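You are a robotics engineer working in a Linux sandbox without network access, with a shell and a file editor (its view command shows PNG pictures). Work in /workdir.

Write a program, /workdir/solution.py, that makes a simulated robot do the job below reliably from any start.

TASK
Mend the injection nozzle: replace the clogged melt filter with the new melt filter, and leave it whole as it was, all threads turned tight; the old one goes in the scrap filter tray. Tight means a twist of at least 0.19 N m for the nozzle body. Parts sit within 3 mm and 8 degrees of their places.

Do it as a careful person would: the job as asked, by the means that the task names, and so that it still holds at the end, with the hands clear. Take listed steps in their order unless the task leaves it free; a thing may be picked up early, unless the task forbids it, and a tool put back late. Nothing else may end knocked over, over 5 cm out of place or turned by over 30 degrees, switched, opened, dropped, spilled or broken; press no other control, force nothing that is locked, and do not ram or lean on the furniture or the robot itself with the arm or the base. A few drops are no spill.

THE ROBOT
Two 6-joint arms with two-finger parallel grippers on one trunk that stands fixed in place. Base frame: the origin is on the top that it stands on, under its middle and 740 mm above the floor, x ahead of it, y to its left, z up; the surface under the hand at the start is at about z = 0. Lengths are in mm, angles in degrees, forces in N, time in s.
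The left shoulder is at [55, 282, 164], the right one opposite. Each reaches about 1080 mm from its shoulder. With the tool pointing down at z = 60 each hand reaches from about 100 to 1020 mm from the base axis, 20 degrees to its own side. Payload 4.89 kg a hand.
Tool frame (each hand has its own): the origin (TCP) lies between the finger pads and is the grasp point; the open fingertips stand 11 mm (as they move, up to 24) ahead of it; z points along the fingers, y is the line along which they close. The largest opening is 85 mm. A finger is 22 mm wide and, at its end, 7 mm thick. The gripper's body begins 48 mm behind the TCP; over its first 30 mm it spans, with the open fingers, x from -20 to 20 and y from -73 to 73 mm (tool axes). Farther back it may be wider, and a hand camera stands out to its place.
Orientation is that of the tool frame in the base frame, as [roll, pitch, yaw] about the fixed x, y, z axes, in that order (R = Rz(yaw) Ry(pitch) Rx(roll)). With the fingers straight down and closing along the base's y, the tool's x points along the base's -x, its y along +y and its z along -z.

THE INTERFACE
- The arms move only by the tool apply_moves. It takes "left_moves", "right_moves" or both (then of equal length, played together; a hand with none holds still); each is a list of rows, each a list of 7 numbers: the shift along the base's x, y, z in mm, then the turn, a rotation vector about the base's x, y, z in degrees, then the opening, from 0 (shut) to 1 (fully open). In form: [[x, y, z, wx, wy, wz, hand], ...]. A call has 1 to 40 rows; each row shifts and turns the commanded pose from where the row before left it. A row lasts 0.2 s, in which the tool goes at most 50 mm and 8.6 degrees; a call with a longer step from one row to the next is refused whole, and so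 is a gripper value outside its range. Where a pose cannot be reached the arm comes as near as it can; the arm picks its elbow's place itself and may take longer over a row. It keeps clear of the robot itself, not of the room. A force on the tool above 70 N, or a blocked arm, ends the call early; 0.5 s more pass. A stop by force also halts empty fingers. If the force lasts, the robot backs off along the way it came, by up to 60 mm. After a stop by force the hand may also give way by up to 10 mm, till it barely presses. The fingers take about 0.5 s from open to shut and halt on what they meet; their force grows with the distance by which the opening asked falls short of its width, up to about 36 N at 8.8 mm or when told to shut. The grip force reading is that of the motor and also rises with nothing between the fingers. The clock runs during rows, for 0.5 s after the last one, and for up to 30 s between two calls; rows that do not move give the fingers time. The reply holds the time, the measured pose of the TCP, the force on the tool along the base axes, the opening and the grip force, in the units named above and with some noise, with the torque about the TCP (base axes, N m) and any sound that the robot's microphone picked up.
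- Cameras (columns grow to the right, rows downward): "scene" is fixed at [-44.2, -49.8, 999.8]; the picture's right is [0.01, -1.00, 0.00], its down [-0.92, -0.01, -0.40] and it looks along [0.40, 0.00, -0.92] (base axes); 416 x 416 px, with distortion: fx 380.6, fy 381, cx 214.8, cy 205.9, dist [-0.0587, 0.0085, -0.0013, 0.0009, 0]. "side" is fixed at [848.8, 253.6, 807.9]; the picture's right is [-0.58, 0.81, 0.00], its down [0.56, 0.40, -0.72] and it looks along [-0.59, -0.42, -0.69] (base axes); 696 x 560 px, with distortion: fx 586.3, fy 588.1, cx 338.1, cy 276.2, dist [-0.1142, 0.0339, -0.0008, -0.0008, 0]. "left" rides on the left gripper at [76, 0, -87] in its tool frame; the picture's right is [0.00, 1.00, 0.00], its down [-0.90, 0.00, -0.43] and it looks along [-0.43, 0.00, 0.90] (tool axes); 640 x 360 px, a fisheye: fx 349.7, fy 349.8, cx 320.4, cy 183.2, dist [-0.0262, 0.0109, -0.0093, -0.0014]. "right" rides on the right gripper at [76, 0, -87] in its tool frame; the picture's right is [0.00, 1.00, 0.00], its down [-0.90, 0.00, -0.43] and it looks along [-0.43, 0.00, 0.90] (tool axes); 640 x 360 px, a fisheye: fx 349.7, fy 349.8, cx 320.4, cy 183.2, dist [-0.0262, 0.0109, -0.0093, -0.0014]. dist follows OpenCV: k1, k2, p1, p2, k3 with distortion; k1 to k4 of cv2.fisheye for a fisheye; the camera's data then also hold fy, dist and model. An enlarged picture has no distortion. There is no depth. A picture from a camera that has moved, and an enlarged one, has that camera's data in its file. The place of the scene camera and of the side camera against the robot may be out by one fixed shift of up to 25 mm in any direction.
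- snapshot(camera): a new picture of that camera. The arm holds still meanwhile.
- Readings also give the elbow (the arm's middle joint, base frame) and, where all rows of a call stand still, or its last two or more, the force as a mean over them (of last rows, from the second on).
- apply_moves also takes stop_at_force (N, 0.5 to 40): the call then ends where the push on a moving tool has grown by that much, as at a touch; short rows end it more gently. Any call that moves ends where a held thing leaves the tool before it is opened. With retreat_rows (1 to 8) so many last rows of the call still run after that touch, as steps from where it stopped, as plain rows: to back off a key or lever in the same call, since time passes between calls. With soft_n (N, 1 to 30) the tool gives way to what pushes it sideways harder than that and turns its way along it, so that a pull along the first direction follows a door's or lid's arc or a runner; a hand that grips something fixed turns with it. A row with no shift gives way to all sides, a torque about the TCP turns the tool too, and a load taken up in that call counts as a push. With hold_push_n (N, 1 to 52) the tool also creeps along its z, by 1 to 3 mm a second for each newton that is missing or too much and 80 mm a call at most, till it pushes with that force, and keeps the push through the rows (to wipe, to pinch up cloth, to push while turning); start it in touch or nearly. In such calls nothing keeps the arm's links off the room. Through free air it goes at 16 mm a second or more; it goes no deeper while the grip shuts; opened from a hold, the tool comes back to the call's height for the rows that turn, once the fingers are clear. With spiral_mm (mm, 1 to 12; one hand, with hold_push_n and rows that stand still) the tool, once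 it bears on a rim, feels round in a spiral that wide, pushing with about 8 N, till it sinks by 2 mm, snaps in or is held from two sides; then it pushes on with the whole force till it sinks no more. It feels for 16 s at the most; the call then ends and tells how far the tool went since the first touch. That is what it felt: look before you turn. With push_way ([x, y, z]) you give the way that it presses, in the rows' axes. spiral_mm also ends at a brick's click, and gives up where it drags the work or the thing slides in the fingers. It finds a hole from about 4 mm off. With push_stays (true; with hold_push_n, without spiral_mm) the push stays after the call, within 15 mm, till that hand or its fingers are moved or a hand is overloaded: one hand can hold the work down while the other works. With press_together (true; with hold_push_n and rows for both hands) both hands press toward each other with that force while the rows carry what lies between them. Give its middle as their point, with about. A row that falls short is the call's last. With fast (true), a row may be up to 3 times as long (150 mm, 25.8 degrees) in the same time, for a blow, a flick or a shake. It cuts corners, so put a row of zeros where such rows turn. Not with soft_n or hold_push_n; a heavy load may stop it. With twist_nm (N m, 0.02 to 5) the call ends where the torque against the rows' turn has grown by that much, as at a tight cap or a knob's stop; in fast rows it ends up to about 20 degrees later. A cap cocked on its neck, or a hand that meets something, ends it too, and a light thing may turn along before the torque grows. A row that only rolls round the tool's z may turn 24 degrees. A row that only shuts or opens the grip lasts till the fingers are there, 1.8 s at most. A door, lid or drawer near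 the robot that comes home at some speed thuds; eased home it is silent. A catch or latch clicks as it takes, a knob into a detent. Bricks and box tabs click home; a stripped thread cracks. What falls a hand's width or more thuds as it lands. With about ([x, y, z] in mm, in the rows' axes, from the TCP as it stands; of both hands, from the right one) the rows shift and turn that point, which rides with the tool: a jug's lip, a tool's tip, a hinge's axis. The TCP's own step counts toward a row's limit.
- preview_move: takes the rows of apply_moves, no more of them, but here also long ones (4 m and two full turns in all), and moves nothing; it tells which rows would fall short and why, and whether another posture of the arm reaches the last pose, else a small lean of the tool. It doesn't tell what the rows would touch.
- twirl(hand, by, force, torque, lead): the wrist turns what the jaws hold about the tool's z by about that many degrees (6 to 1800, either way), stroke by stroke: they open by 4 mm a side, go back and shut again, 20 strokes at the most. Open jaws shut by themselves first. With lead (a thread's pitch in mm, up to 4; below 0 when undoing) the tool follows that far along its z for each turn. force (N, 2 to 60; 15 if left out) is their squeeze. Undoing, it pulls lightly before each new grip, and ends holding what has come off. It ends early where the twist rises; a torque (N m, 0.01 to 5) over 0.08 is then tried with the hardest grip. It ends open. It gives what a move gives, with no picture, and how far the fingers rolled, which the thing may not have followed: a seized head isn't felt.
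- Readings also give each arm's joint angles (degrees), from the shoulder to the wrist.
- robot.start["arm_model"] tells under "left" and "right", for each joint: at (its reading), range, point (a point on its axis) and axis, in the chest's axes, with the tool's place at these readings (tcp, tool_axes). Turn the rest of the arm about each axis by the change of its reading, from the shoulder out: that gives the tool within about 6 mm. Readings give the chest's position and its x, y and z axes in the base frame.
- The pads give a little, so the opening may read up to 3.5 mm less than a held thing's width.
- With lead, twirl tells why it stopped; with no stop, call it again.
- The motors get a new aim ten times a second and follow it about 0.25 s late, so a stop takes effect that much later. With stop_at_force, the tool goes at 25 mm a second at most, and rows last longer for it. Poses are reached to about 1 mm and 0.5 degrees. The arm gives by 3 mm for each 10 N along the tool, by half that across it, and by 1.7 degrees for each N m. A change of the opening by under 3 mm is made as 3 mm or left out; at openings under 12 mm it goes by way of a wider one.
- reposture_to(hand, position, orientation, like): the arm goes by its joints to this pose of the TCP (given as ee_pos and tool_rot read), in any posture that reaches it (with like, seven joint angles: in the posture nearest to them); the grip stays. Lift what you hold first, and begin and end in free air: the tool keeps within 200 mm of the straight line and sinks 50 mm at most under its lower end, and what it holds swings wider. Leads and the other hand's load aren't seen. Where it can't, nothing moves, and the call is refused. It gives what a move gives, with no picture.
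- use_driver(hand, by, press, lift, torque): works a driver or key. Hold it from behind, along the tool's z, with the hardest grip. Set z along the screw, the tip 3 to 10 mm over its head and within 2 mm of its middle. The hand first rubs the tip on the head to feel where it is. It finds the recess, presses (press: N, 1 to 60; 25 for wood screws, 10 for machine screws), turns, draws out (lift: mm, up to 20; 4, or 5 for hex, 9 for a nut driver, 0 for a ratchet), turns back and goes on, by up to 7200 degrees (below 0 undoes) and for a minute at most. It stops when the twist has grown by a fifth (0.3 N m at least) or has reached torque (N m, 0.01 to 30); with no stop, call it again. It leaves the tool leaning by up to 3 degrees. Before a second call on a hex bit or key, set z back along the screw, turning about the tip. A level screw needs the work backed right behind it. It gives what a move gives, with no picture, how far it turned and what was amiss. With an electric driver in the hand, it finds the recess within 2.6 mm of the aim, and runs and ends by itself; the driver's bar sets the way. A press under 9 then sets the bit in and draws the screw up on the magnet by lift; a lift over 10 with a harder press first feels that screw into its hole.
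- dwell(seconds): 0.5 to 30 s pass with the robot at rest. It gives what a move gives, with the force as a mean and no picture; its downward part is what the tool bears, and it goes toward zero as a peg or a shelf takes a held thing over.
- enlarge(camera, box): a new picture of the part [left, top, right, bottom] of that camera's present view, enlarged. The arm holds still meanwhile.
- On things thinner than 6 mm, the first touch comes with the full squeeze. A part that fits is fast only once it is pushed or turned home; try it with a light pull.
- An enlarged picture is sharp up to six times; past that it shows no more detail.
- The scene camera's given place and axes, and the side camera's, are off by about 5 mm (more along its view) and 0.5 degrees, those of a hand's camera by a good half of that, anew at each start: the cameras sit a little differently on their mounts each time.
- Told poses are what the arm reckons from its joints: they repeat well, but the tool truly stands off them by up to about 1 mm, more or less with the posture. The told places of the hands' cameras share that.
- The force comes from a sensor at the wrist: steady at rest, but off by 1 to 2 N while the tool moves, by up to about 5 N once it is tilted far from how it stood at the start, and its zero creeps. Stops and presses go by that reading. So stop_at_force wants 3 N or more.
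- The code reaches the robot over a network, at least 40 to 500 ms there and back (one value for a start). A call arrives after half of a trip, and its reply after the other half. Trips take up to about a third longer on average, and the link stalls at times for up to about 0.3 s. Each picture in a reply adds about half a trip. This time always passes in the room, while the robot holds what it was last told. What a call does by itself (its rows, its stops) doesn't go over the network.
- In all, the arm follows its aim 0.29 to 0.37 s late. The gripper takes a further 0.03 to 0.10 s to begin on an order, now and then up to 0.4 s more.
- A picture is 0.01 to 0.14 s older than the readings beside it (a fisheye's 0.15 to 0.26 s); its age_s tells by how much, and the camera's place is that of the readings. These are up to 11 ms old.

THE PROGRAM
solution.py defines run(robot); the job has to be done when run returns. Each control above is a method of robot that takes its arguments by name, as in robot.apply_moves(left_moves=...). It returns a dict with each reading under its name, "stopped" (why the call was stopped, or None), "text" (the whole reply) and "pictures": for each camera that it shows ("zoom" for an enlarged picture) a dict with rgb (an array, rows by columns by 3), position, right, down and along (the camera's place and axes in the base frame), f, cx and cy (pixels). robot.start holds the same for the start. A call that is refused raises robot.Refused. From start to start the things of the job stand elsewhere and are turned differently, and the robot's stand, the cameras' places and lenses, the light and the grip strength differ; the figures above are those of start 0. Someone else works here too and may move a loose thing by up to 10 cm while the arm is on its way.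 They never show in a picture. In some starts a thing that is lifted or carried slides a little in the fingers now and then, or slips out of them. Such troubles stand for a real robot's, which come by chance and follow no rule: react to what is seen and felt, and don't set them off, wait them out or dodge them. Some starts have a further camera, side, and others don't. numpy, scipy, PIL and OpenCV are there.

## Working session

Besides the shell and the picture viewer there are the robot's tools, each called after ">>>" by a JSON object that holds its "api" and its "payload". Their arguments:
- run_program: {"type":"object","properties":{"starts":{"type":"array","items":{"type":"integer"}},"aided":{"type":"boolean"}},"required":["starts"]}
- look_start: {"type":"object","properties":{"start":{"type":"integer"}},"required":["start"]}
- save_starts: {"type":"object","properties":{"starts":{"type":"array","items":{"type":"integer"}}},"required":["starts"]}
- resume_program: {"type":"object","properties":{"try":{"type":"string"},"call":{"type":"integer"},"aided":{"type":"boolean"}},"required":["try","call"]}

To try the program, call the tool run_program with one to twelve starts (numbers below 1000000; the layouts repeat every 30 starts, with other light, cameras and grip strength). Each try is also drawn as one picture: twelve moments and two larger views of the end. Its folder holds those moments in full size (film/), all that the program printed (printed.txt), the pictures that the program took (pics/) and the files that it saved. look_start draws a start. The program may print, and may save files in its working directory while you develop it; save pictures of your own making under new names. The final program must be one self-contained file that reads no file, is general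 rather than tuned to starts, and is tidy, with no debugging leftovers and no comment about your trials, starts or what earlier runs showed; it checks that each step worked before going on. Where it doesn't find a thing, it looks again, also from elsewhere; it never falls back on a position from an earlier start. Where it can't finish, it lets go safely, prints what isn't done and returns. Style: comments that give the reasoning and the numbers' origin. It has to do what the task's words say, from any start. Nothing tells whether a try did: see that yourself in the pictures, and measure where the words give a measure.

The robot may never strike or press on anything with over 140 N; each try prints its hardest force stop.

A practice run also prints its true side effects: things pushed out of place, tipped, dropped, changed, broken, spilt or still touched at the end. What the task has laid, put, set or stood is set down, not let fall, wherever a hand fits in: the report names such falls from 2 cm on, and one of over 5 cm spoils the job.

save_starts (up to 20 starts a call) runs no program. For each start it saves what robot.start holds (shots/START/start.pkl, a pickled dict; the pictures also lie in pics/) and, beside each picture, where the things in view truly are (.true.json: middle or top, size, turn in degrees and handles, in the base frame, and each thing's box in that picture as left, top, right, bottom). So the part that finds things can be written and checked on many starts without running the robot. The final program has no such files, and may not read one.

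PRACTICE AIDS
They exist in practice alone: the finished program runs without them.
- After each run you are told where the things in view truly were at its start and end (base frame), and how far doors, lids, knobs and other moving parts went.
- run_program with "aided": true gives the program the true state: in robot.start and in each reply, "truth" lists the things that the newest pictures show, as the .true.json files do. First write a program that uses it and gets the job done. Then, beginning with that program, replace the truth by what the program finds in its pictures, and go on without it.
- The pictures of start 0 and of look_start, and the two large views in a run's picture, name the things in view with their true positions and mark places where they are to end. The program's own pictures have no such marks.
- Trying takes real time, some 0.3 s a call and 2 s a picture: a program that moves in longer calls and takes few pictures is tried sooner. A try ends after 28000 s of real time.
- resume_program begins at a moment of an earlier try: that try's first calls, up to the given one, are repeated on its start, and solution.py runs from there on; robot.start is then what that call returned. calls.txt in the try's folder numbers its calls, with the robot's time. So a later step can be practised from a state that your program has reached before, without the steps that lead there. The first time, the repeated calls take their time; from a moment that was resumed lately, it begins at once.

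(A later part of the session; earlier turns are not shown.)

```bash
cd /workdir && cat src/c_round.py src/d_arm.py
```

```text
# Round parts are known by their outlines, since polished metal takes on the colours around it.

class Outline:
    """The edges that a turned part shows.

    rings: (radius, height over the foot, facing), facing +1 or -1 for a rim that is seen whole from the
    top or from the foot, and 0 for one of which only the near half shows. walls: pairs of (radius, height).
    """

    def __init__(self, rings, walls=(), count=20):
        angles = (np.arange(count) + 0.5) * 2 * np.pi / count
        rows = [(r, h, a, facing, 0, 0) for r, h, facing in rings for a in angles]
        rows += [(r, h, side, 0, 1, (b[0] - a[0]) / (b[1] - a[1])) for a, b in walls for side in (-1, 1)
                 for r, h in np.linspace(a, b, max(3, (b[1] - a[1]) // 4))]
        self.radius, self.height, self.angle, self.facing, wall, self.flare = np.array(rows, np.float32).T
        self.wall = wall > 0

    def score(self, view, feet, axes, blur):
        """Mean agreement (-1 to 1) of the picture's edges with the part, for each foot and axis; blur in mm."""
        feet, axes = (np.array(a, np.float32) for a in np.broadcast_arrays(feet, axes))
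        blur *= view.scale(feet.mean(0) + axes.mean(0) * self.height.max())
        return np.concatenate([self.agreement(view, feet[i:i + 1000], axes[i:i + 1000], blur)
                               for i in range(0, len(feet), 1000)])

    def agreement(self, view, feet, axes, blur):
        sight = view.origin.astype(np.float32) - feet
        above = (sight * axes).sum(1, keepdims=True)
        near = sight - above * axes
        away = np.linalg.norm(near, axis=1, keepdims=True) + 1e-6
        near /= away
        side = np.cross(axes, near)
        grazing = (self.radius + self.flare * (above - self.height)) / away  # cosine of a wall's outline
        angle = np.where(self.wall, self.angle * np.arccos(np.clip(grazing, -1, 1)), self.angle)
        cos, sin = np.cos(angle)[..., None], np.sin(angle)[..., None]
        axes, near, side = axes[:, None], near[:, None], side[:, None]
        outward = cos * near + sin * side
        points = feet[:, None] + self.height[:, None] * axes + self.radius[:, None] * outward
        tangents = np.where(self.wall[:, None], axes + self.flare[:, None] * outward, cos * side - sin * near)
        agreement, clear = view.along_edges(points, tangents, blur)
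        seen = np.where(self.wall, np.abs(grazing) < 0.7,
                        (cos[..., 0] * away > self.radius) | (self.facing * (above - self.height) > 0))
        # What is out of sight is left out, but can make up only a third of the whole.
        clear *= seen
        return (agreement * clear).sum(1) / np.maximum(clear.sum(1), 0.67 * seen.sum(1) + 1)

    def find(self, view, foot, reach):
        """Foot of the standing part within reach of a guess, at the same height, and its score."""
        def score(feet, blur=0.3):
            return self.score(view, feet, UP, blur)

        feet = foot + grid(span(reach, 1), span(reach, 1), [0])
        return max((climb(score, guess, (0.5, 0.5, 0), 3) for guess in peaks(feet, score(feet, 0.6), 4, 2.5)),
                   key=lambda found: found[1])


class Part:
    """One of the loose parts, in mm. It is gripped across its width, with the TCP at height grip over its foot,
    or round its waist when it lies. On the fixture its foot has to pass an edge at height rim, then drops to
    height rest, and ends at height seat.

    A pose of a part is (x, y, z of its middle, compass direction and elevation of its axis).
    """

    def __init__(self, name, outlines, material, width, radius, height, grip, waist, rim, rest, seat,
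                 reversible=False):
        self.name, (self.upright, self.side_on), self.material = name, outlines, material
        self.width, self.radius, self.height, self.grip, self.waist = width, radius, height, grip, waist
        self.rim, self.rest, self.seat, self.reversible = rim, rest, seat, reversible
        self.foot = None  # None while it is held or lost
        self.lost_at = None
        self.axis = UP
        self.yaw = 0.0

    def stand(self, xy, z):
        self.foot, self.axis = np.array([xy[0], xy[1], z], float), UP

    @property
    def top(self):
        return self.foot + self.height * self.axis

    @property
    def lying(self):
        return self.axis[2] < 0.95

    @property
    def middle(self):
        return self.foot + self.height / 2 * self.axis

    def solid(self):
        toward, lean = bearing(self.axis)
        return Solid(self.middle, (0, 0, self.height / 2), self.radius, turn("z", toward) @ turn("y", lean))

    def across(self, pose):
        """The size of the part between the fingers of a hand at a pose."""
        return self.height if abs(self.axis @ tool_axes(pose)[:, 1]) > 0.7 else self.width

    def feet_and_axes(self, poses):
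        toward, up = np.radians(poses[..., 3]), np.radians(poses[..., 4])
        axes = np.stack([np.cos(up) * np.cos(toward), np.cos(up) * np.sin(toward), np.sin(up)], -1)
        return poses[..., :3] - axes * self.height / 2, axes

    def shows(self, view, material, poses):
        """How much of the part's length has a material's colour, for each pose."""
        feet, axes = self.feet_and_axes(poses)
        spine = feet[:, None] + axes[:, None] * np.linspace(0.1, 0.9, 7)[:, None] * self.height
        return shown([view], material, spine).mean(1)

    def scores(self, views, poses, blur):
        """Fit of poses, all standing or all lying, to each view."""
        standing = poses[0, 4] == 90
        outline = self.upright if standing else self.side_on
        scores = np.array([outline.score(view, *self.feet_and_axes(poses), blur) for view in views])
        # Any straight edge looks like a side of a lying part, but its back has a colour of its own.
        # The sides of standing metal only mirror the table.
        if self.material == "burnt" or not standing:
            scores *= ramp(np.array([self.shows(view, self.material, poses) for view in views]), 0.1, 0.8)
        return scores

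    def fit(self, views, middle, propped):
        """The pose within about 15 mm of a guess that explains close-ups from two sides best, and its score.

        A part stands or lies flat on the table, unless it may be propped up on something.
        """
        compass = np.arange(0, 360, 15)
        kinds = [([(0, 90)], self.height / 2, (0, 0), 0), (grid(compass, [0]), self.width / 2, (2, 0.4), 0)]
        if propped:  # more freedom always fits a little better, hence the handicap
            kinds.append((grid(compass, [15, 35, 55]), None, (2, 2), 0.06))
        found = []
        for slants, height, slack, handicap in kinds:
            spots = (middle + grid(span(15, 5), span(15, 5), span(10, 5)) if propped
                     else at_height(middle + grid(span(18, 2), span(18, 2), [0]), height))
            poses = np.array([(*spot, *slant) for spot in spots for slant in slants])
            scores = self.scores(views, poses, 2).mean(0)
            for half in (poses[:, 3] < 180, poses[:, 3] >= 180):  # end for end, the body looks much alike
                for pose in peaks(poses[half], scores[half], 3, 4) if half.any() else []:
                    for step, blur in ((2.5, 1.6), (1.5, 1.0), (0.8, 0.5), (0.8, 0.5), (0.4, 0.3))[not propped:]:
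                        pose, _ = climb(lambda poses: self.scores(views, poses, blur).mean(0), pose,
                                        np.array([1, 1, 1 if propped else 0.5, *slack]) * step, 1)
                    found.append((pose, self.scores(views, pose[None], 0.3).min() - handicap))
        return max(found, key=lambda pair: pair[1])


TIP = Outline([(1.05, 90, 1), (3.4, 90, 1), (7.5, 84, 1)])
BODY = (Outline([(1.05, 90, 1), (3.4, 90, 1), (7.5, 84, 1), (17.5, 66, 0)], [((17.5, 26), (17.5, 62))]),
        Outline([(7.5, 84, 0), (17.5, 66, 0), (21.5, 0, -1)], [((17.5, 26), (17.5, 64)), ((17, 67), (4, 89))]))
BAND = [Outline([(21.4, 32, 1), (18.6, 32, 1), (21.5, 0.5, -1)], [((21.5, 3), (21.5, 29))])] * 2
FILTER = (Outline([(8, 46, 1), (9, 45, 1), (9, 1, -1)], [((9, 5), (9, 42))]),  # lying, it shows its ribs too
          Outline([(9, 45, 0), (9, 1, 0)], [((r, 7), (r, 39)) for r in (4, 8.5)], count=32))
SCREWS = grid([-52, 52], [-32, 32], [12.8])  # middles of the black heads in the plate's corners


def screw_centre(view, guess):
    """Pixel of a corner screw, the patch that is not teal, or None where it is hidden."""
    u, v = np.meshgrid(span(8.5, 0.2), span(8.5, 0.2))
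    radius = np.hypot(u, v)
    centre = np.array(guess, float)
    for _ in range(4):
        uv = view.pixels(centre + np.dstack([u, v, 0 * u]))
        redness = cv2.GaussianBlur(view.read(view.colour("redness"), uv), (0, 0), 1.5)
        paint, head = np.median(redness[(radius > 6.5) & (radius < 8.5)]), np.median(redness[radius < 3.5])
        if head - paint < 0.15 or view.read(view.clear, uv).min() < 1:
            return None
        patch = ramp((redness - paint) / (head - paint), 0.35, 0.65) * (radius < 7.5)
        centre[:2] += (patch * u).sum() / patch.sum(), (patch * v).sum() / patch.sum()
    if not 60 < patch.sum() * 0.04 < 105 or patch[radius > 6.5].mean() > 0.06:  # a 10 mm head covers 79 mm2
        return None
    return view.pixels(centre)


def fit_camera(views, plate, tip_height):
    """Camera correction and plate pose that explain the screws, and the tip, in close-ups from several poses."""
    sightings = []
    for view in views:
        rough, _ = find_pattern([view], SCREWED, plate, 14, plate[2] + span(6, 2), 2)
        sightings += [(view, screw, screw_centre(view, guess)) for screw, guess in zip(SCREWS, placed(SCREWS, rough))]
        if tip_height:
            foot, score = TIP.find(view, np.array([*rough[:2], tip_height - 90]), 8)
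            sightings.append((view, tip_height * UP, view.pixels(foot + 90 * UP) if score > 0.3 else None))
    sightings = [s for s in sightings if s[2] is not None]

    def misfit(x):
        for view in views:
            view.retrim(x[:6])
        points = placed([point for _, point, _ in sightings], x[6:])
        return np.array([(view.pixels(p) - uv) / view.scale(p) for (view, _, uv), p in zip(sightings, points)])

    if len(sightings) < 10:
        raise Failed("the fixture's screws cannot be made out")
    # Sightings are good to about 0.2 mm; a hand camera sits some 4 mm and 0.3 degrees off its told place.
    prior = np.array([4, 4, 6, 0.35, 0.35, 0.35])

    def errors(x):
        return np.concatenate([misfit(x).ravel() / 0.2, x[:6] / prior])

    def slopes(x):  # over wide steps, since the projection is in single precision
        return np.column_stack([(errors(x + step) - errors(x - step)) / 0.1 for step in 0.05 * np.eye(9)])

    x = least_squares(errors, np.concatenate([np.zeros(6), plate]), slopes, loss="soft_l1").x
    return x[:6], x[6:], float(np.median(np.linalg.norm(misfit(x), axis=1)))


def terminal_yaw(views, foot):
    """Direction of the white terminal on a band that stands at foot, and how clearly it shows."""
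    poses = grid([foot[0]], [foot[1]], np.arange(0, 360, 1.0))
    pattern = [("white", 1.0, grid([23, 25.5], [-4, -2, 0, 2, 4], [foot[2] + 23])),  # its top is 12 mm wide
               ("white", -1.0, grid([23, 25.5], [-10, -8, 8, 10], [foot[2] + 23]))]
    scores = pattern_score(views, pattern, poses)
    scores = np.convolve(np.tile(scores, 3), np.hanning(13) / 6, "same")[360:720]
    return float(np.argmax(scores)), float(scores.max())


def hexagon_yaw(view, foot):
    """Direction (0 to 60) of a corner of the upright body's hexagon, and how clearly it shows."""
    yaws = np.arange(0, 60, 0.5)
    faces = turn("z", yaws[:, None] + 30 + 60 * np.arange(6))
    spots = grid([20.5], [-9, -6, -3, 0, 3, 6, 9], [0.5, 21.5])  # a face is 23.7 mm wide and 22 mm high
    points = foot + spots @ faces.swapaxes(-1, -2)
    tangents = np.broadcast_to(faces[..., None, :, 1], points.shape)
    agreement, clear = view.along_edges(points.reshape(len(yaws), -1, 3), tangents.reshape(len(yaws), -1, 3),
                                        0.5 * view.scale(foot))
    # Faces that are turned to the camera show both edges, those at the sides only the upper one.
    facing = ((view.origin - points) * faces[..., None, :, 0]).sum(-1) / np.linalg.norm((view.origin - foot)[:2])
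    seen = clear * ramp(facing + 0.8 * (spots[:, 2] > 1), 0.1, 0.4).reshape(len(yaws), -1)
    scores = (agreement * seen).sum(1) / (seen.sum(1) + 1)
    scores = np.convolve(np.tile(scores, 3), np.hanning(13) / 6, "same")[len(yaws):-len(yaws)]
    return float(yaws[np.argmax(scores)]), float(scores.max())


# A pose of a hand is (x, y, z, yaw, tilt). At yaw 0 the fingers point down and close along y, with the
# camera toward -x. The tilt is about the closing line, so the pads stay upright on a standing part.

TILTS = (0, 10, -10, 20, -20, 30, -30, 40, -40, 50, -50)


def tool_axes(poses):
    poses = np.asarray(poses, float)
    return turn("z", poses[..., 3]) @ turn("y", poses[..., 4]) @ np.diag([-1.0, 1.0, -1.0])


def at_height(poses, z):
    poses = np.array(poses, float)
    poses[..., 2] = z
    return poses


def backed(poses, distance):
    """Poses drawn back along the fingers."""
    poses = np.array(poses, float)
    poses[..., :3] -= np.asarray(distance)[..., None] * tool_axes(poses)[..., 2]
    return poses


def sampled(corners, step):
    """Poses along straight lines, at most step mm and 7.5 degrees apart (a row may turn 8.6).

    Each corner comes twice, which gives the lagging arm time not to cut it.
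    """
    path = [np.array(corners[:1], float)]
    for a, b in zip(corners, corners[1:]):
        rows = math.ceil(max(np.linalg.norm((b - a)[:3]) / step, np.linalg.norm((b - a)[3:]) / 7.5))
        if rows:
            path.append(np.linspace(a, b, rows + 1)[len(path) == 1:])
    return np.vstack(path)


def placed(points, place):
    """Points of a thing in the base frame, for its place (x, y, yaw)."""
    return np.asarray(points, float) @ turn("z", place[2]).T + (place[0], place[1], 0)


def fingertips(opening):
    """How far the fingertips stand ahead of the TCP: they swing on an arc, from 24 mm shut to 11 mm open."""
    return 24 - 13 * (opening / 85) ** 2.5


def gripper_balls(opening):
    """Balls (x, y, z, radius) in the tool frame that enclose the fingers (the first 12), hand and camera."""
    tip = fingertips(opening)
    finger = [(x, opening / 2 + 3.5, tip - back, 5) for x in (-6, 6) for back in (5, 15, 27)]
    links = [(0, opening / 2 + 10, tip - 44, 15), (0, 44 + 0.11 * opening, -56, 20), (0, 22, -74, 25)]
    rest = [(0, 0, -112, 44), (0, 0, -150, 42), (0, 0, -195, 42), (83, 0, -98, 24), (55, 0, -122, 15),
            (-42, 0, -105, 26)]
    return np.array([(x, side * y, z, r) for x, y, z, r in finger + links for side in (1, -1)] + rest, float)


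def ball_gap(centres, radii, other_centres, other_radii):
    """Least gap between two sets of balls, for each pose."""
    centres, radii, other_centres, other_radii = map(np.float32, (centres, radii, other_centres, other_radii))
    squares = ((centres ** 2).sum(-1)[..., None] + (other_centres ** 2).sum(-1)[..., None, :]
               - 2 * centres @ other_centres.swapaxes(-1, -2))
    return (np.sqrt(np.maximum(squares, 0)) - radii[:, None] - other_radii).min((-1, -2))


class Solid:
    """A box whose upright edges are rounded by a radius; with no length and width it is a cylinder."""

    def __init__(self, centre, half, radius=0.0, axes=np.eye(3)):
        self.centre, self.half, self.radius, self.axes = np.array(centre, float), np.array(half, float), radius, axes

    def distance(self, points):
        q = np.abs((points - self.centre) @ self.axes) - self.half
        level = np.linalg.norm(np.maximum(q[..., :2], 0), axis=-1) + np.minimum(q[..., :2].max(-1), 0) - self.radius
        return np.hypot(np.maximum(level, 0), np.maximum(q[..., 2], 0)) + np.minimum(np.maximum(level, q[..., 2]), 0)

    def balls(self, step):
        """Centres of balls that fill the solid."""
        reach = self.half + (self.radius, self.radius, 0)
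        points = self.centre + grid(*[np.linspace(-r, r, int(2 * r / step) + 2) for r in reach]) @ self.axes.T
        return points[self.distance(points) < 1]


def post(xy, radius, height):
    return Solid((xy[0], xy[1], height / 2), (0, 0, height / 2), radius)


def block(place, half_u, half_v, height):
    return Solid((place[0], place[1], height / 2), (half_u, half_v, height / 2), axes=turn("z", place[2]))


class Grip:
    """How a part sits in the hand that has shut on it at a pose."""

    def __init__(self, part, pose, width):
        if part.reversible and part.axis @ tool_axes(pose)[:, 2] > 0:
            part.foot, part.axis = part.top, -part.axis
        axis = turn("z", -pose[3]) @ part.axis
        lean = math.degrees(math.atan2(axis[0], axis[2]))
        self.part, self.width = part, width
        self.tilt = pose[4] - lean  # of the hand, when the part is upright
        self.offset = turn("y", -lean) @ turn("z", -pose[3]) @ (pose[:3] - part.foot) * (1, 0, 1)  # foot to TCP
        self.yaw = part.yaw - pose[3]
        self.can_stand = abs(axis[1]) < 0.7 and abs(self.tilt) < 60  # any flatter, the hand would meet the table
        solid = part.solid()
        rim = [turn("z", a) @ (part.radius - 4, 0, h - part.height / 2)
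               for a in range(0, 360, 45) for h in np.linspace(4, min(part.height, 50) - 4, 4)]
        centres = (solid.centre + rim @ solid.axes.T - pose[:3]) @ tool_axes(pose)
        self.balls = np.column_stack([centres, np.full(len(rim), 4)])

    def pose(self, xy, z, yaw):
        """The pose of the hand, at a yaw, that has the part upright with its foot at (xy, z)."""
        return np.array([*(turn("z", yaw) @ self.offset + (xy[0], xy[1], z)), yaw, self.tilt])

    def foot(self, pose):
        return pose[:3] - turn("z", pose[3]) @ turn("y", pose[4] - self.tilt) @ self.offset


class Hand:
    """One arm with its gripper and camera. Link lengths are those of robot.start["arm_model"]."""

    def __init__(self, robot, side):
        self.robot, self.side = robot, side
        self.sign = 1 if side == "right" else -1
        self.shoulder = np.array([60.0, -420.0 * self.sign, 164.0])
        self.update(robot.start)
        self.opening = min(self.width, 85.0)
        self.lens = robot.start["pictures"][side]
        self.lens_frame = self.axes, self.pose[:3]
        self.trim, self.table = np.zeros(6), list(TABLE_COLOUR)
        self.grip = None

    def update(self, reply):
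        position = np.array(reply[self.side + "_ee_pos"], float)
        self.axes = Rotation.from_euler("xyz", reply[self.side + "_tool_rot"], degrees=True).as_matrix()
        yaw = math.degrees(math.atan2(-self.axes[0, 1], self.axes[1, 1]))
        along = turn("z", -yaw) @ self.axes[:, 2]
        self.pose = self.unwound([*position, yaw, math.degrees(math.atan2(-along[0], -along[2]))])
        self.torque = np.array(reply[self.side + "_wrist_torque"], float)
        self.width = reply[self.side + "_width"]

    def heading(self, points):
        """Direction of the arm's plane for a wrist over these points: the wrist sits 134 mm inward of it."""
        d = np.asarray(points, float)[..., :2] - self.shoulder[:2]
        aside = np.arcsin(np.minimum(134 / np.linalg.norm(d, axis=-1), 1))
        return np.degrees(np.arctan2(d[..., 1], d[..., 0]) - self.sign * aside)

    def unwound(self, poses):
        """The same poses with the yaw that the last joint, good for less than a full turn, would take."""
        poses = np.array(poses, float)
        heading = self.heading(poses[..., :3] - 242 * tool_axes(poses)[..., 2])
        poses[..., 3] = heading + wrap(poses[..., 3] - heading)
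        return poses

    def body(self, poses, tool):
        """Balls (centres, radii) round the arm and its tool at each pose, and the slack to its own limits."""
        axes = tool_axes(poses)
        wrist = poses[:, :3] - 242 * axes[..., 2]
        heading = self.heading(wrist)
        ahead, left = (turn("z", heading)[..., i] for i in (0, 1))
        inward = self.sign * left
        link = np.cross(axes[..., 2], left)
        link /= np.linalg.norm(link, axis=1, keepdims=True)
        knuckle = wrist - 100 * link
        fore_end = knuckle - 127 * inward
        out, up = ((fore_end - self.shoulder) * ahead).sum(1), fore_end[:, 2] - self.shoulder[2]
        reach = np.hypot(out, up)
        rise = np.arctan2(up, out) + np.arccos(np.clip((425 ** 2 + reach ** 2 - 392 ** 2) / (850 * reach), -1, 1))
        elbow = self.shoulder + 425 * (np.cos(rise)[:, None] * ahead + np.sin(rise)[:, None] * UP)
        roll = np.degrees(np.arctan2(-(axes[..., 1] * link).sum(1), -(axes[..., 0] * link).sum(1)))
        roll = poses[:, 3] - heading + wrap(roll - poses[:, 3] + heading)
        root = self.shoulder + 138 * inward
        top = np.broadcast_to(self.shoulder, root.shape)
        housing = (fore_end - elbow) / 6  # at both its joints the forearm is much thicker than between them
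        chains = [(top - 130 * UP, top, 3, 70), (top, root, 3, 62), (root, elbow + 138 * inward, 8, 54),
                  (elbow + 138 * inward, elbow, 3, 72), (elbow + 7 * inward, fore_end, 16, 41),
                  (elbow, elbow + housing, 3, 68), (fore_end - housing, fore_end, 3, 63),
                  (fore_end, knuckle, 5, 44), (knuckle, wrist, 4, 44)]
        centres = np.concatenate([np.linspace(a, b, n, axis=1) for a, b, n, _ in chains]
                                 + [poses[:, None, :3] + tool[:, :3] @ axes.transpose(0, 2, 1)], 1)
        radii = np.concatenate([np.full(n, radius) for *_, n, radius in chains] + [tool[:, 3]])
        # The controller keeps the tool up to 29 mm farther than these balls from the arm's own column,
        # shoulder and upper arm, which are the first 14.
        own = ball_gap(centres[:, -len(tool):], tool[:, 3], centres[:, :14], radii[:14]) - 24
        # The links reach 817 mm, and fold until the wrist is 155 mm from the shoulder. The last joint
        # turns 175 degrees either way, and the wrist cannot come over the shoulder.
        return centres, radii, np.min([815 - reach, reach - 155, 172 - np.abs(roll), own,
                                       np.linalg.norm((wrist - self.shoulder)[:, :2], axis=1) - 160], 0)

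    def tool(self, wider=0):
        """Balls round the gripper, as it is now or opened wider, and round its load."""
        balls = gripper_balls(max(self.opening, self.width) + wider)
        return np.vstack([balls, self.grip.balls]) if self.grip else balls

    def yaws(self, point, swing=0):
        """Yaws to try at a point; those that take about a given swing of the wrist come first."""
        yaws = np.arange(-165, 166, 15.0)
        now = self.pose[3] - self.heading(self.pose)
        return self.heading(point) + yaws[np.argsort(np.abs(np.abs(yaws - now) - swing) + 0.2 * np.abs(yaws))]

    def facing(self, point, tilts=TILTS, swing=0):
        """Poses that have the TCP at a point, the plainest first."""
        return np.array([(*point, yaw, tilt) for tilt in tilts for yaw in self.yaws(point, swing)])

    def rests(self):
        """Poses in which this arm waits high up, ahead of its shoulder or swung to either side."""
        return [np.array([*(self.shoulder + turn("z", h) @ (470, 134 * self.sign, 0))[:2], 440, h, 0])
                for h in self.sign * np.array([0, -45, -90, 25])]

    def rows(self, steps):
        return [[*map(float, step), self.opening / 85] for step in steps]

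    def steps(self, path):
        """Shifts and turns that lead through poses from where the hand is measured to be."""
        places = np.vstack([self.pose[:3], path[:, :3]])
        axes = np.concatenate([self.axes[None], tool_axes(path)])
        turns = Rotation.from_matrix(axes[1:] @ axes[:-1].transpose(0, 2, 1)).as_rotvec(degrees=True)
        return np.hstack([np.diff(places, axis=0), turns])

    def send(self, steps, still=0, **options):
        """Play steps, then so many rows at rest; returns why they were stopped, or None."""
        rows = self.rows(list(steps) + [np.zeros(6)] * still)
        for start in range(0, len(rows), 40):
            reply = self.robot.apply_moves(**{self.side + "_moves": rows[start:start + 40]}, **options)
            self.update(reply)
            if reply["stopped"]:
                return reply["stopped"]
        return None

    def follow(self, corners, step, still=2, **options):
        path = sampled([self.pose, *corners], step)[1:]
        return self.send(self.steps(path), still, **options) if len(path) else None

    def can_follow(self, corners):
        """Whether the controller, which has its own margins, would take this way."""
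        path = sampled([self.pose, *corners], 40)
        path = path[::-math.ceil(len(path) / 40)][::-1]
        reply = self.robot.preview_move(**{self.side + "_moves": self.rows(self.steps(path))})
        return "fall short" not in reply["text"]

    def settle(self, goal):
        """Take out what is left of an error; the joints do not follow steps under about 0.4 mm."""
        for _ in range(2):
            if (np.abs(self.pose - goal) > (0.5, 0.5, 1, 1, 0.5)).any():
                self.follow([goal], 10)

    def roll(self, degrees, lead, step, still=0, **options):
        """Turn about the upright, anticlockwise from above if positive, rising by lead mm a turn."""
        rows = max(1, math.ceil(abs(degrees) / step))
        return self.send([np.array([0, 0, lead / 360, 0, 0, 1]) * degrees / rows] * rows, still, **options)

    def jaws(self, *openings):
        """Go through these openings in mm; a row that only changes the grip lasts till the fingers are there."""
        self.opening = openings[-1]
        rows = [[0.0] * 6 + [min(opening / 85, 1.0)] for opening in openings]
        self.update(self.robot.apply_moves(**{self.side + "_moves": rows + rows[-1:]}))

    def masked(self, picture):
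        """A view from this hand's camera, with the fingers and their load marked as hiding what is behind."""
        view = View(picture, self.trim, self.table)
        balls = np.vstack([gripper_balls(self.width)[:18]] + ([self.grip.balls] if self.grip else []))
        view.hide(self.pose[:3] + balls[:, :3] @ self.axes.T, 1.25 * balls[:, 3])
        return view

    def glance(self):
        return self.masked(self.robot.snapshot(camera=self.side)["pictures"][self.side])

    def close_up(self, points, margin):
        """An enlarged picture of some points with a margin in mm round them."""
        axes, position = self.lens_frame
        moved = self.axes @ axes.T
        camera = {**self.lens, **{k: moved @ self.lens[k] for k in ("right", "down", "along")},
                  "position": self.pose[:3] + moved @ (self.lens["position"] - position)}
        view = View(camera, self.trim)
        uv = view.pixels(points)
        height, width = view.rgb.shape[:2]
        half = np.clip(np.ptp(uv, axis=0).max() / 2 + margin * view.scale(np.mean(points, 0)), 40, height / 2)
        u, v = np.clip((uv.min(0) + uv.max(0)) / 2, half, (width - half, height - half))
        box = [int(u - half), int(v - half), int(u + half), int(v + half)]
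        return self.masked(self.robot.enlarge(camera=self.side, box=box)["pictures"]["zoom"])
```

```bash
cd /workdir && cat src/e_cell.py src/f_look.py
```

```text
COMFORT = 12.0  # mm of clearance beyond which one way is as good as another
STUB_TOP = 58.0  # the threaded stub on the fixture, which the filter stands in
TRAY_FLOOR = 4.0
CARRY = 15.0  # a part crosses the table this low, so that it comes to little harm if it slips

Way = collections.namedtuple("Way", "lack room corners wait")


class Cell:
    """What stands where, and how the arms get about among it."""

    def __init__(self, robot):
        self.robot = robot
        self.hands = [Hand(robot, "left"), Hand(robot, "right")]  # the one that works at the fixture comes first
        # The palm is 48 mm behind the TCP and must clear the tip; the fingertips reach 24 mm ahead
        # and must clear the hexagon, the stub and the table. That fixes the grip heights.
        self.band = Part("heater band", BAND, "foreign", width=43, radius=27, height=32, grip=26, waist=22,
                         rim=106, rest=62, seat=62, reversible=True)
        self.body = Part("nozzle body", BODY, "foreign", width=35, radius=24, height=90, grip=63, waist=47,
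                         rim=STUB_TOP, rest=46, seat=40)
        self.old, self.new = (Part(name, FILTER, material, width=18, radius=9, height=46, grip=43, waist=25,
                                   rim=STUB_TOP, rest=42, seat=42, reversible=True)
                              for name, material in (("clogged filter", "burnt"), ("new filter", "foreign")))
        self.parts = [self.band, self.body, self.old, self.new]
        self.plate = self.tray = self.leaflet = self.block = None  # each as (x, y, yaw)
        self.floor = 0.0  # the tool stays above this, which is raised while things are unaccounted for
        self.margin = 0.0  # added to the arms' distance from each other and from their limits
        self.blocked = []  # grasps that met something other than their part
        self.spurned = []  # spots of the table that turned out to be no good for a part
        self.caution = {}

    def other(self, hand):
        return self.hands[hand is self.hands[0]]

    def mounted(self, part):
        return part.foot is not None and part.foot[2] > 35 and np.linalg.norm(part.foot[:2] - self.plate[:2]) < 5

    def in_tray(self, part):
        offset = (part.middle - (*self.tray[:2], 0)) @ turn("z", self.tray[2])
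        return (np.abs(offset) < (60, 40, 32)).all()

    def stack_top(self):
        """Height of the highest thing on the fixture's axis."""
        return max([STUB_TOP] + [part.top[2] for part in self.parts if self.mounted(part)])

    def fittings(self):
        """The solids on or in which a part can come to rest: the fixture's plate and clamps, and the tray."""
        solids = [] if self.plate is None else [block(self.plate, 62, 42, 14), block(self.plate, 44, 22, 34)]
        return solids + [block((*placed([u, v, 0], self.tray)[:2], self.tray[2]), du, dv, 25)
                         for u, v, du, dv in ((62, 0, 3, 45), (-62, 0, 3, 45), (0, 42, 65, 3), (0, -42, 65, 3))
                         if self.tray is not None]

    def obstacles(self, ignore=()):
        """The other known solids; ignore may hold parts, "stub" and "leaflet"."""
        solids = [post((0, 0), 55, 100), post((-35, 0), 45, 900)]  # the camera mast between the arms
        if self.plate is not None:
            solids += [post(self.plate, 28, 40)] + ([] if "stub" in ignore else [post(self.plate, 14, STUB_TOP)])
        if self.block is not None:
            solids += [block(self.block, 46, 21, 18)]
        if self.leaflet is not None and "leaflet" not in ignore:
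            # The sheet, grown by the 7 mm that its corners may be off, and its prop.
            axes, middle = turn("z", self.leaflet[2]), placed(on_board([(210, 152)])[0], self.leaflet)
            solids += [Solid(middle, (217, 9, 159), axes=axes @ turn("x", -30)),
                       Solid(placed([0, 45, 75], self.leaflet), (115, 55, 75), axes=axes)]
        return solids + [part.solid() for part in self.parts if part.foot is not None and part not in ignore]

    def distance(self, points, ignore=()):
        """From each point to the nearest known solid."""
        return np.min([solid.distance(points) for solid in self.fittings() + self.obstacles(ignore)], 0)

    def room(self, hand, poses, tool, ignore=(), waits=None, passing=False):
        """Least clearance of an arm with its tool at each pose (rows), for each pose of the other arm (columns)."""
        centres, radii, slack = hand.body(poses, tool)
        lowest = (centres[:, -len(tool):, 2] - tool[:, 3]).min(1) - self.floor
        gaps = self.distance(centres, ignore)
        if not passing:
            # The table's height is known far better than anything on it, so at work 3 mm over it is room enough.
            # And a hand on the fixture's axis is meant to be round what stands there.
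            lowest += COMFORT - 3
            on_axis = np.linalg.norm(poses[:, :2] - self.plate[:2], axis=1) < 8
            gaps[on_axis] = self.distance(centres[on_axis], [*ignore, "stub", *filter(self.mounted, self.parts)])
        alone = np.min([slack - self.margin, lowest, (gaps - radii).min(1)], 0)
        return np.minimum(np.minimum(alone[:, None], self.apart(hand, centres, radii, waits)), COMFORT)

    def apart(self, hand, centres, radii, waits=None):
        """Clearance between the arms; the controller wants about 35 mm more than these balls show."""
        other = self.other(hand)
        others, other_radii, _ = other.body(np.array(waits or [other.pose] + other.rests()), gripper_balls(85))
        return np.column_stack([ball_gap(centres, radii, balls, other_radii) for balls in others]) - 35 - self.margin

    def choose(self, hand, options, tool, ignore=()):
        """Of options, each a row of poses, the first with room to spare or else the roomiest."""
        options = hand.unwound(options) if len(options) else np.zeros((0, 1, 5))
        best, most = None, -1.0
        for some in np.array_split(options, options[..., 0].size // 500 + 1):
            if len(some) and most < COMFORT - 1:
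                room = self.room(hand, some.reshape(-1, 5), tool, ignore)
                room = room.reshape(*some.shape[:2], -1).min(1).max(1)
                if room.max() > most + 1:
                    best, most = some[np.argmax(room > room.max() - 0.5)], room.max()
        if best is None:
            raise NoRoom("there is no room for the %s arm" % hand.side)
        return best

    @staticmethod
    def routes(hand, goal):
        """Plain ways to a pose, the shortest (with a load, the lowest) first."""
        def cost(route):
            weights = 1 + (route[1:, 2] + route[:-1, 2]) / 40 if hand.grip else 1
            return (np.linalg.norm(np.diff(route, axis=0)[:, :3], axis=1) * weights).sum()

        start, plain = hand.pose, []
        for rise, fall in itertools.product((0, 80, 120, 170, 220, 300, 360), repeat=2):
            a, b = at_height(start, max(rise, start[2])), at_height(goal, max(fall, goal[2]))
            middle = (a + b) / 2
            out = np.array([a, middle, b])[:, :2] - hand.shoulder[:2]
            radii = np.linalg.norm(out, axis=1)
            middle[:2] += out[1] * ((radii[0] + radii[2]) / (2 * radii[1]) - 1)
            plain += [(start, a, b, goal), (start, a, middle, b, goal)]  # up, across or round the shoulder, and down
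        for share in np.linspace(0.1, 0.9, 9) if hand.grip else []:  # level, with one step up or down
            step = start + share * (goal - start)
            plain.append((start, at_height(step, start[2]), at_height(step, goal[2]), goal))
        return sorted({np.round(route, 1).tobytes(): np.array(route) for route in plain}.values(), key=cost)

    def find_way(self, hand, goal, then, waits):
        """The corners of a clear way to a pose, and which of waits the other arm has to be at meanwhile."""
        tool = hand.tool()
        later = self.apart(hand, *hand.body(np.array([goal, *then]), tool)[:2], waits).min(0)
        start, end = self.room(hand, np.array([hand.pose, goal]), tool, waits=waits, passing=True).max(1)
        if min(end, later.max()) < -1:
            raise NoRoom("there is no room for the %s arm" % hand.side)
        need = max(min(start, end) - 1, 7)
        later += max(need + 1 - later.max(), 0)

        def judge(route):
            path = sampled(route, 12)
            # A cramped start or end is forgiven, as long as the room grows by a millimetre with each step from it.
            steps = np.arange(len(path))[:, None]
            credit = np.maximum(need + 1 - np.minimum(start + steps, end + steps[::-1]), 0)
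            room = np.vstack([self.room(hand, path, tool, waits=waits, passing=True) + credit, later])
            lack = np.maximum(need - room, 0)
            lack = lack.max(0) + 0.1 * lack.sum(0)
            wait = np.argmax(lack < lack.min() + 0.5)
            return Way(lack[wait], room[:, wait].min(), route, wait)

        best, plain, chance = None, self.routes(hand, goal), np.random.default_rng(0)
        for tries in range(len(plain) + 400):
            if tries < len(plain):
                route = plain[tries]
            else:  # give the best so far one more corner, and shift some of its corners at random
                at = chance.integers(1, len(best.corners))
                route = (np.insert(best.corners, at, best.corners[at - 1:at + 1].mean(0), 0) if len(best.corners) < 9
                         else best.corners.copy())
                first, last = np.sort(chance.integers(1, len(route) - 1, 2))
                route[first:last + 1] += chance.normal(0, (60, 60, 60, 40, 15)) * chance.random(5) ** 2
            way = judge(route)
            best = way if best is None or way.lack < 0.98 * best.lack - 0.2 else best
            if best.lack < 0.5 or tries > len(plain) + 120 and best.room > 7:
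                break
        log("travel", hand.side, goal, "room", best.room, "need", need, "tries", tries, "wait", best.wait, "start", start)
        if best.room < 4:  # what the arm's own errors take
            raise NoRoom("there is no clear way for the %s arm" % hand.side)
        return best.corners[1:], best.wait

    def travel(self, hand, goal, then=(), make_way=True):
        """Go to a pose by a clear way. The other arm makes way for that, and for the poses that then follow."""
        other = self.other(hand)
        waits = [other.pose] + (other.rests() if make_way else [])
        way, wait = self.find_way(hand, goal, then, waits)
        if wait:
            try:
                self.travel(other, waits[wait], make_way=False)
            except NoRoom:  # this arm is in the way of that, so it steps aside first
                self.travel(hand, hand.rests()[0], make_way=False)
                self.travel(other, waits[wait], make_way=False)
                return self.travel(hand, goal, then, make_way=False)
        if not hand.can_follow([*way, *then[:1]]):
            raise NoRoom("the %s arm cannot go the way that was planned" % hand.side)
        stopped = hand.follow(way, 20 if hand.grip else 40, **self.caution)
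        self.check_load(hand)
        if stopped:  # something is not where it was thought to be, so from now on the arms feel their way
            self.caution = {"stop_at_force": 12}
        if stopped or np.abs(hand.pose - goal).max() > 6:
            raise Failed("the %s arm did not get where it was sent (%s)" % (hand.side, stopped or "it fell short"))

    def draw_back(self, hand, z):
        """Take an empty hand up toward height z: straight up or, near the end of its reach, along its fingers."""
        rise = z - hand.pose[2]
        if rise > 5:
            options = [[pose] for way in rise * np.array([1, 0.7, 0.4])
                       for pose in (hand.pose + (0, 0, way, 0, 0), backed(hand.pose, way))]
            hand.follow(self.choose(hand, options, hand.tool(), self.parts), 15)

    @staticmethod
    def check_load(hand):
        if hand.grip and abs(hand.width - hand.grip.width) > 3:
            raise Failed("the %s left the fingers" % hand.grip.part.name)


class Looking(Cell):
    """Finding the things and measuring where they are.

    A thing that shows whole and sharp scores near 1, and clutter near 0. Shading and hidden edges take
    off about half, so a colour pattern has to score 0.45 or more, and a metal outline about 0.3.
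    """

    def survey(self):
        """Find everything. The hands stay high until the tall things are known."""
        self.floor = 280.0  # the leaflet stands 265 mm high
        self.find_fixture(self.first_sight())
        found, score = find_pattern(self.overview, BLOCK, self.plate, 340, np.arange(0, 180, 20), 10)
        self.block = found if score > 0.6 else None
        self.find_tray(self.overview, self.plate, 450)
        self.search(self.new, placed([0, 0, 0], self.plate))
        for view in self.overview:  # from here on they stand for the table without the parts
            view.hide(self.new.solid().balls(10), 7)

    def first_sight(self):
        """Place the fixture roughly and choose the working hand; returns the view that showed it."""
        for view in self.table_views():
            self.plate, score = find_pattern([view], PLATE, (550, 0), 540, np.arange(0, 180, 20))
            if score > 0.45:
                tray, score = find_pattern([view], TRAY, self.plate, 450, np.arange(0, 180, 30), 20)
                middle = (self.plate + tray if score > 0.45 else 2 * self.plate)[:2] / 2
                # The hand nearer to fixture and tray works; the left one, if there is little between them.
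                self.hands.sort(key=lambda hand: np.linalg.norm(middle + (0, 80) - hand.shoulder[:2]))
                return view
        raise Failed("the fixture is not in sight")

    def find_fixture(self, first):
        """Look at the fixture from two heights, which gives its place, the hand camera's error and an overview."""
        hand, rough = self.hands[0], self.plate[:2]
        self.posts, self.overview, close = [], [], []
        for pose in self.circle(300):
            self.posts.append(pose)
            self.overview.append(hand.glance())
            if not close:
                self.plate, score = find_pattern(self.overview, PLATE, rough, 70, np.arange(0, 180, 10), 8)
                if score < 0.45:
                    raise Failed("the fixture is not where it seemed to be")
            close.append(self.fixture_view())
        first.origin[:2] += self.plate[:2] - rough  # a fixed camera may be out by 25 mm
        self.find_leaflet(first)
        for part in (self.band, self.body, self.old):
            part.stand(self.plate, part.seat)
        self.floor = 100.0  # only low things are left to find

        close += [self.fixture_view() for _ in self.circle(195)]
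        hand.trim, self.plate, misfit = fit_camera(close, self.plate, self.body.top[2])
        log("calibrated", hand.side, hand.trim, self.plate, misfit)
        if misfit > 0.8:
            raise Failed("the views of the fixture do not agree")
        for part in (self.band, self.body, self.old):
            part.stand(self.plate, part.seat)
        for view in self.overview:
            view.retrim(hand.trim)
        self.band.yaw, score = terminal_yaw(close, self.band.foot)
        log("terminal", self.band.yaw, score)
        if score < 0.25:
            self.find_terminal()

    def table_views(self):
        """Views of the whole table: those of the start, then fresh ones from the raised hands and past them."""
        pictures = self.robot.start["pictures"]
        yield from (View(pictures[name]) for name in ("scene", "side") if name in pictures)
        for hand in self.hands:
            ahead, _, aside, _ = hand.rests()
            for pose in (ahead, ahead + (0, 0, 0, 160, 0), aside):
                self.travel(hand, pose)
                yield hand.glance()
        yield View(self.robot.snapshot(camera="scene")["pictures"]["scene"])

    def circle(self, z):
        """Take the working hand to three poses over the fixture, a third of a turn apart."""
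        hand = self.hands[0]
        back = hand.shoulder[:2] - self.plate[:2]
        spots = [(*(self.plate[:2] + back / np.linalg.norm(back) * d), z) for d in (0, 25, 50, 80)]
        sense = 1 if hand.pose[3] < hand.heading(hand.pose) else -1
        options = [[(*spot, hand.heading(spot) + sense * yaw, 0) for yaw in (-120, 0, 120)] for spot in spots]
        for pose in self.choose(hand, options, hand.tool()):
            self.travel(hand, pose)
            yield pose

    def fixture_view(self):
        return self.hands[0].close_up(placed(np.vstack([SCREWS, 130 * UP]), self.plate), 18)

    def look_at(self, point, distances, swing=0):
        """Bring a hand to face a point from one of these distances, and return that hand."""
        for hand in self.hands:
            options = np.concatenate([backed(hand.facing(point, [tilt], swing), distance)
                                      for tilt in TILTS for distance in distances])
            try:
                self.travel(hand, self.choose(hand, options[:, None], hand.tool())[0])
                return hand
            except NoRoom:
                continue
        raise NoRoom("neither hand can look at (%.0f, %.0f)" % (point[0], point[1]))

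    def lookouts(self, centre):
        """Fresh pictures from over a place, twice, and then from a ring round it."""
        for aside in [(0, 0, 0)] * 2 + [turn("z", a) @ (220, 0, 0) for a in range(0, 360, 45)]:
            try:
                yield [self.look_at(np.add((centre[0], centre[1], 0), aside), (220, 300), swing=150).glance()]
            except NoRoom:
                continue

    def find_leaflet(self, fixed):
        """The leaflet is only an obstacle: if it shows from nowhere, there is none in the way."""
        views = list(self.overview)
        for more in itertools.chain([[]], self.lookouts(self.plate)):
            views += more
            leaflet, score = max((find_pattern(some, LEAFLET, self.plate, 420, np.arange(0, 360, 10), 20)
                                  for some in (views + [fixed], views)),  # an arm may hide it from the fixed camera
                                 key=lambda found: found[1])
            log("leaflet", leaflet, score)
            if score > 0.55:
                self.leaflet = leaflet
                return

    def find_tray(self, views, centre, reach):
        for views in itertools.chain([views], self.lookouts(centre)):
            tray, score = find_pattern(views, TRAY, centre, reach, np.arange(0, 180, 30), 20)
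            log("tray", tray, score)
            if score > 0.45:
                self.tray = tray
                return
        raise Failed("the scrap tray is not in sight")

    def find_terminal(self):
        """Go round the band until its terminal shows."""
        band = self.band
        for _ in range(4):
            hand = self.look_at(band.top, (110, 170, 240), swing=110)
            band.yaw, score = terminal_yaw([hand.close_up([band.foot, band.top], 35)], band.foot)
            log("terminal", band.yaw, score)
            if score > 0.3:
                return
        raise Failed("the band's terminal is not in sight")

    def look_round(self):
        """Take the overview's pictures again. A part that fell may have pushed other things, so find those anew."""
        hand, views = self.hands[0], []
        for pose in self.posts:
            self.travel(hand, pose)
            views.append(hand.glance())
        self.leaflet = shoved(views, LEAFLET, self.leaflet)
        self.tray = shoved(views, TRAY, self.tray)
        self.block = shoved(views, BLOCK, self.block)
        log("leaflet", self.leaflet, "tray", self.tray, "block", self.block)
        return views

    def open_table(self, views, z):
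        """Spots at a height where a part may have got to; in the views, what is known to stand there is hidden."""
        spots = grid(self.plate[0] + span(450, 3), self.plate[1] + span(450, 3), [z])
        spots = spots[np.linalg.norm(spots[:, :2] - self.plate[:2], axis=1) < 450]  # beyond stand other people's bins
        known = [solid.balls(10) for solid in self.obstacles(["leaflet"])]
        if self.leaflet is not None:  # its foot stays in sight, since that is where rolling things end up
            known.append(placed(on_board(grid(np.arange(0, 421, 10), np.arange(0, 251, 10))), self.leaflet))
            spots = spots[block(self.leaflet, 210, 92, 100).distance(spots) > 0]
        for view in views:
            view.hide(np.vstack(known), 7)
        return spots

    def candidates(self, part, views, before=()):
        """Likely middles of a part, standing or lying, in wide views; the best first.

        What also shows in the views before, taken from the same poses, is not the part.
        """
        spots = self.open_table(views, part.width / 2)
        busy, coloured = np.zeros((2, len(spots)), bool)
        for view in views:  # the table is plain, so only spots with edges near them need be tried
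            edges = cv2.blur(np.linalg.norm(view.edges(1), axis=2) * view.clear, (25, 25))
            busy |= view.read(edges, view.pixels(spots[:, None]))[:, 0] > 1.3 * np.median(edges[view.clear > 0])
            coloured |= shown([view], part.material, spots[:, None])[:, 0] > 0.5
        found = [np.zeros((0, 6))]
        for where, height, slants in ((busy, part.height / 2, [(0, 90)]),
                                      (busy & coloured, part.width / 2, grid(np.arange(0, 360, 15), [0]))):
            middles = at_height(spots[where], height)
            for _ in range(3):  # what would be inside a thing may be on top of it
                middles[self.distance(middles - (0, 0, height - 3), ["leaflet"]) < 0, 2] += 6
            middles = middles[self.distance(middles, ["leaflet"]) > 0.2 * part.width]
            poses = np.hstack([np.repeat(middles, len(slants), 0), np.tile(slants, (len(middles), 1))])
            if len(poses):
                scores = part.scores(views, poses, 1.2)
                if before:
                    scores -= np.maximum(part.scores(before, poses, 1.2), 0)
                else:  # the fixture's screws pass for a filter on top of it
                    scores -= 0.004 * (poses[:, 2] - height)
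                found.append(np.column_stack([poses, (scores.mean(0) + scores.max(0)) / 2]))
        found = np.vstack(found)
        found = found[found[:, 5] > (0.1 if len(views) > 1 else 0.22)]  # one view alone is more easily fooled
        log("candidates", *peaks(found, found[:, 5], 3, 30) if len(found) else [])
        return [pose[:3] for pose in peaks(found, found[:, 5], 3, 30)] if len(found) else []

    def likely_places(self, part, centre):
        """Where to look closely for a part: back on the fixture if it was lost there, then what wide views suggest."""
        if centre[2] > 35 and np.linalg.norm(centre[:2] - self.plate[:2]) < 25:
            yield placed([0, 0, part.rest + part.height / 2], self.plate)
        if part.lost_at is None:
            yield from self.candidates(part, self.overview)
        yield from self.candidates(part, self.look_round(), self.overview)
        for views in self.lookouts(centre):
            yield from self.candidates(part, views)

    def search(self, part, centre):
        """Find a part that may have got anywhere from a place, and see how it rests."""
        self.floor, part.foot, tried = 0.0, None, []
        for hand in self.hands:
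            self.draw_back(hand, 170)
        self.floor = 100.0  # over any part that stands on the table
        for place in self.likely_places(part, centre):
            tried.append(place)
            if sum(np.linalg.norm(place - other) < 10 for other in tried) <= 2 and self.inspect(part, place):
                self.floor = 0.0
                return self.find_terminal() if part is self.band and not part.lying else None
        raise Gone("the %s is not in sight" % part.name)

    def inspect(self, part, middle):
        """Look at a place from two sides, and note the part's pose if it is there."""
        try:
            views = [self.look_at(middle, (140, 190, 260), swing).close_up([middle], part.height / 2 + 30)
                     for swing in (0, 150)]
        except NoRoom:
            return False
        pose, score = part.fit(views, middle, propped=self.distance(middle) < part.height / 2 + 10)
        log("found", part.name, pose, score)
        burnt = np.mean([part.shows(view, "burnt", pose[None]) for view in views])
        log("burnt", burnt)
        if score < 0.27 or part is self.new and burnt > 0.45:  # the two filters differ in nothing else
            return False
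        pose[4] *= abs(pose[4]) > 7  # that little is noise
        part.foot, part.axis = part.feet_and_axes(pose)
        # Heights are seen to about 3 mm only, so a part that is near a known one is taken to be at it.
        over = part.middle[2] - part.width / 2 if part.lying else part.foot[2]
        if self.mounted(part) and not part.lying and over < part.rest + 6:
            part.stand(self.plate, part.rest)
        elif over < 7:
            part.foot[2] += TRAY_FLOOR * self.in_tray(part) - over
        return True

    def measure(self, hand, part):
        """Look closely where a part should stand; if it is there, correct its place and yaw."""
        mounted = self.mounted(part)
        reach = 5 if mounted else 10
        view = hand.close_up([part.foot, part.top], part.radius + reach + 4)
        foot, score = part.upright.find(view, part.foot, reach)
        log("measured", part.name, foot, score, "off", foot - part.foot, "sight", (foot - view.origin)[:2] / (view.origin - part.top)[2])
        if score < 0.3:
            return False
        if not mounted:
            part.foot = foot
        if part is self.band:
            yaw, score = terminal_yaw([view], foot)
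            log("terminal", yaw, score, "was", part.yaw)
            part.yaw = yaw if score > 0.3 else part.yaw
        if part is self.body:
            yaw, score = hexagon_yaw(view, foot)
            log("hexagon", yaw, score, "was", part.yaw % 60)
            part.yaw += wrap(yaw - part.yaw, 60) if score > 0.3 else 0
        return True
```

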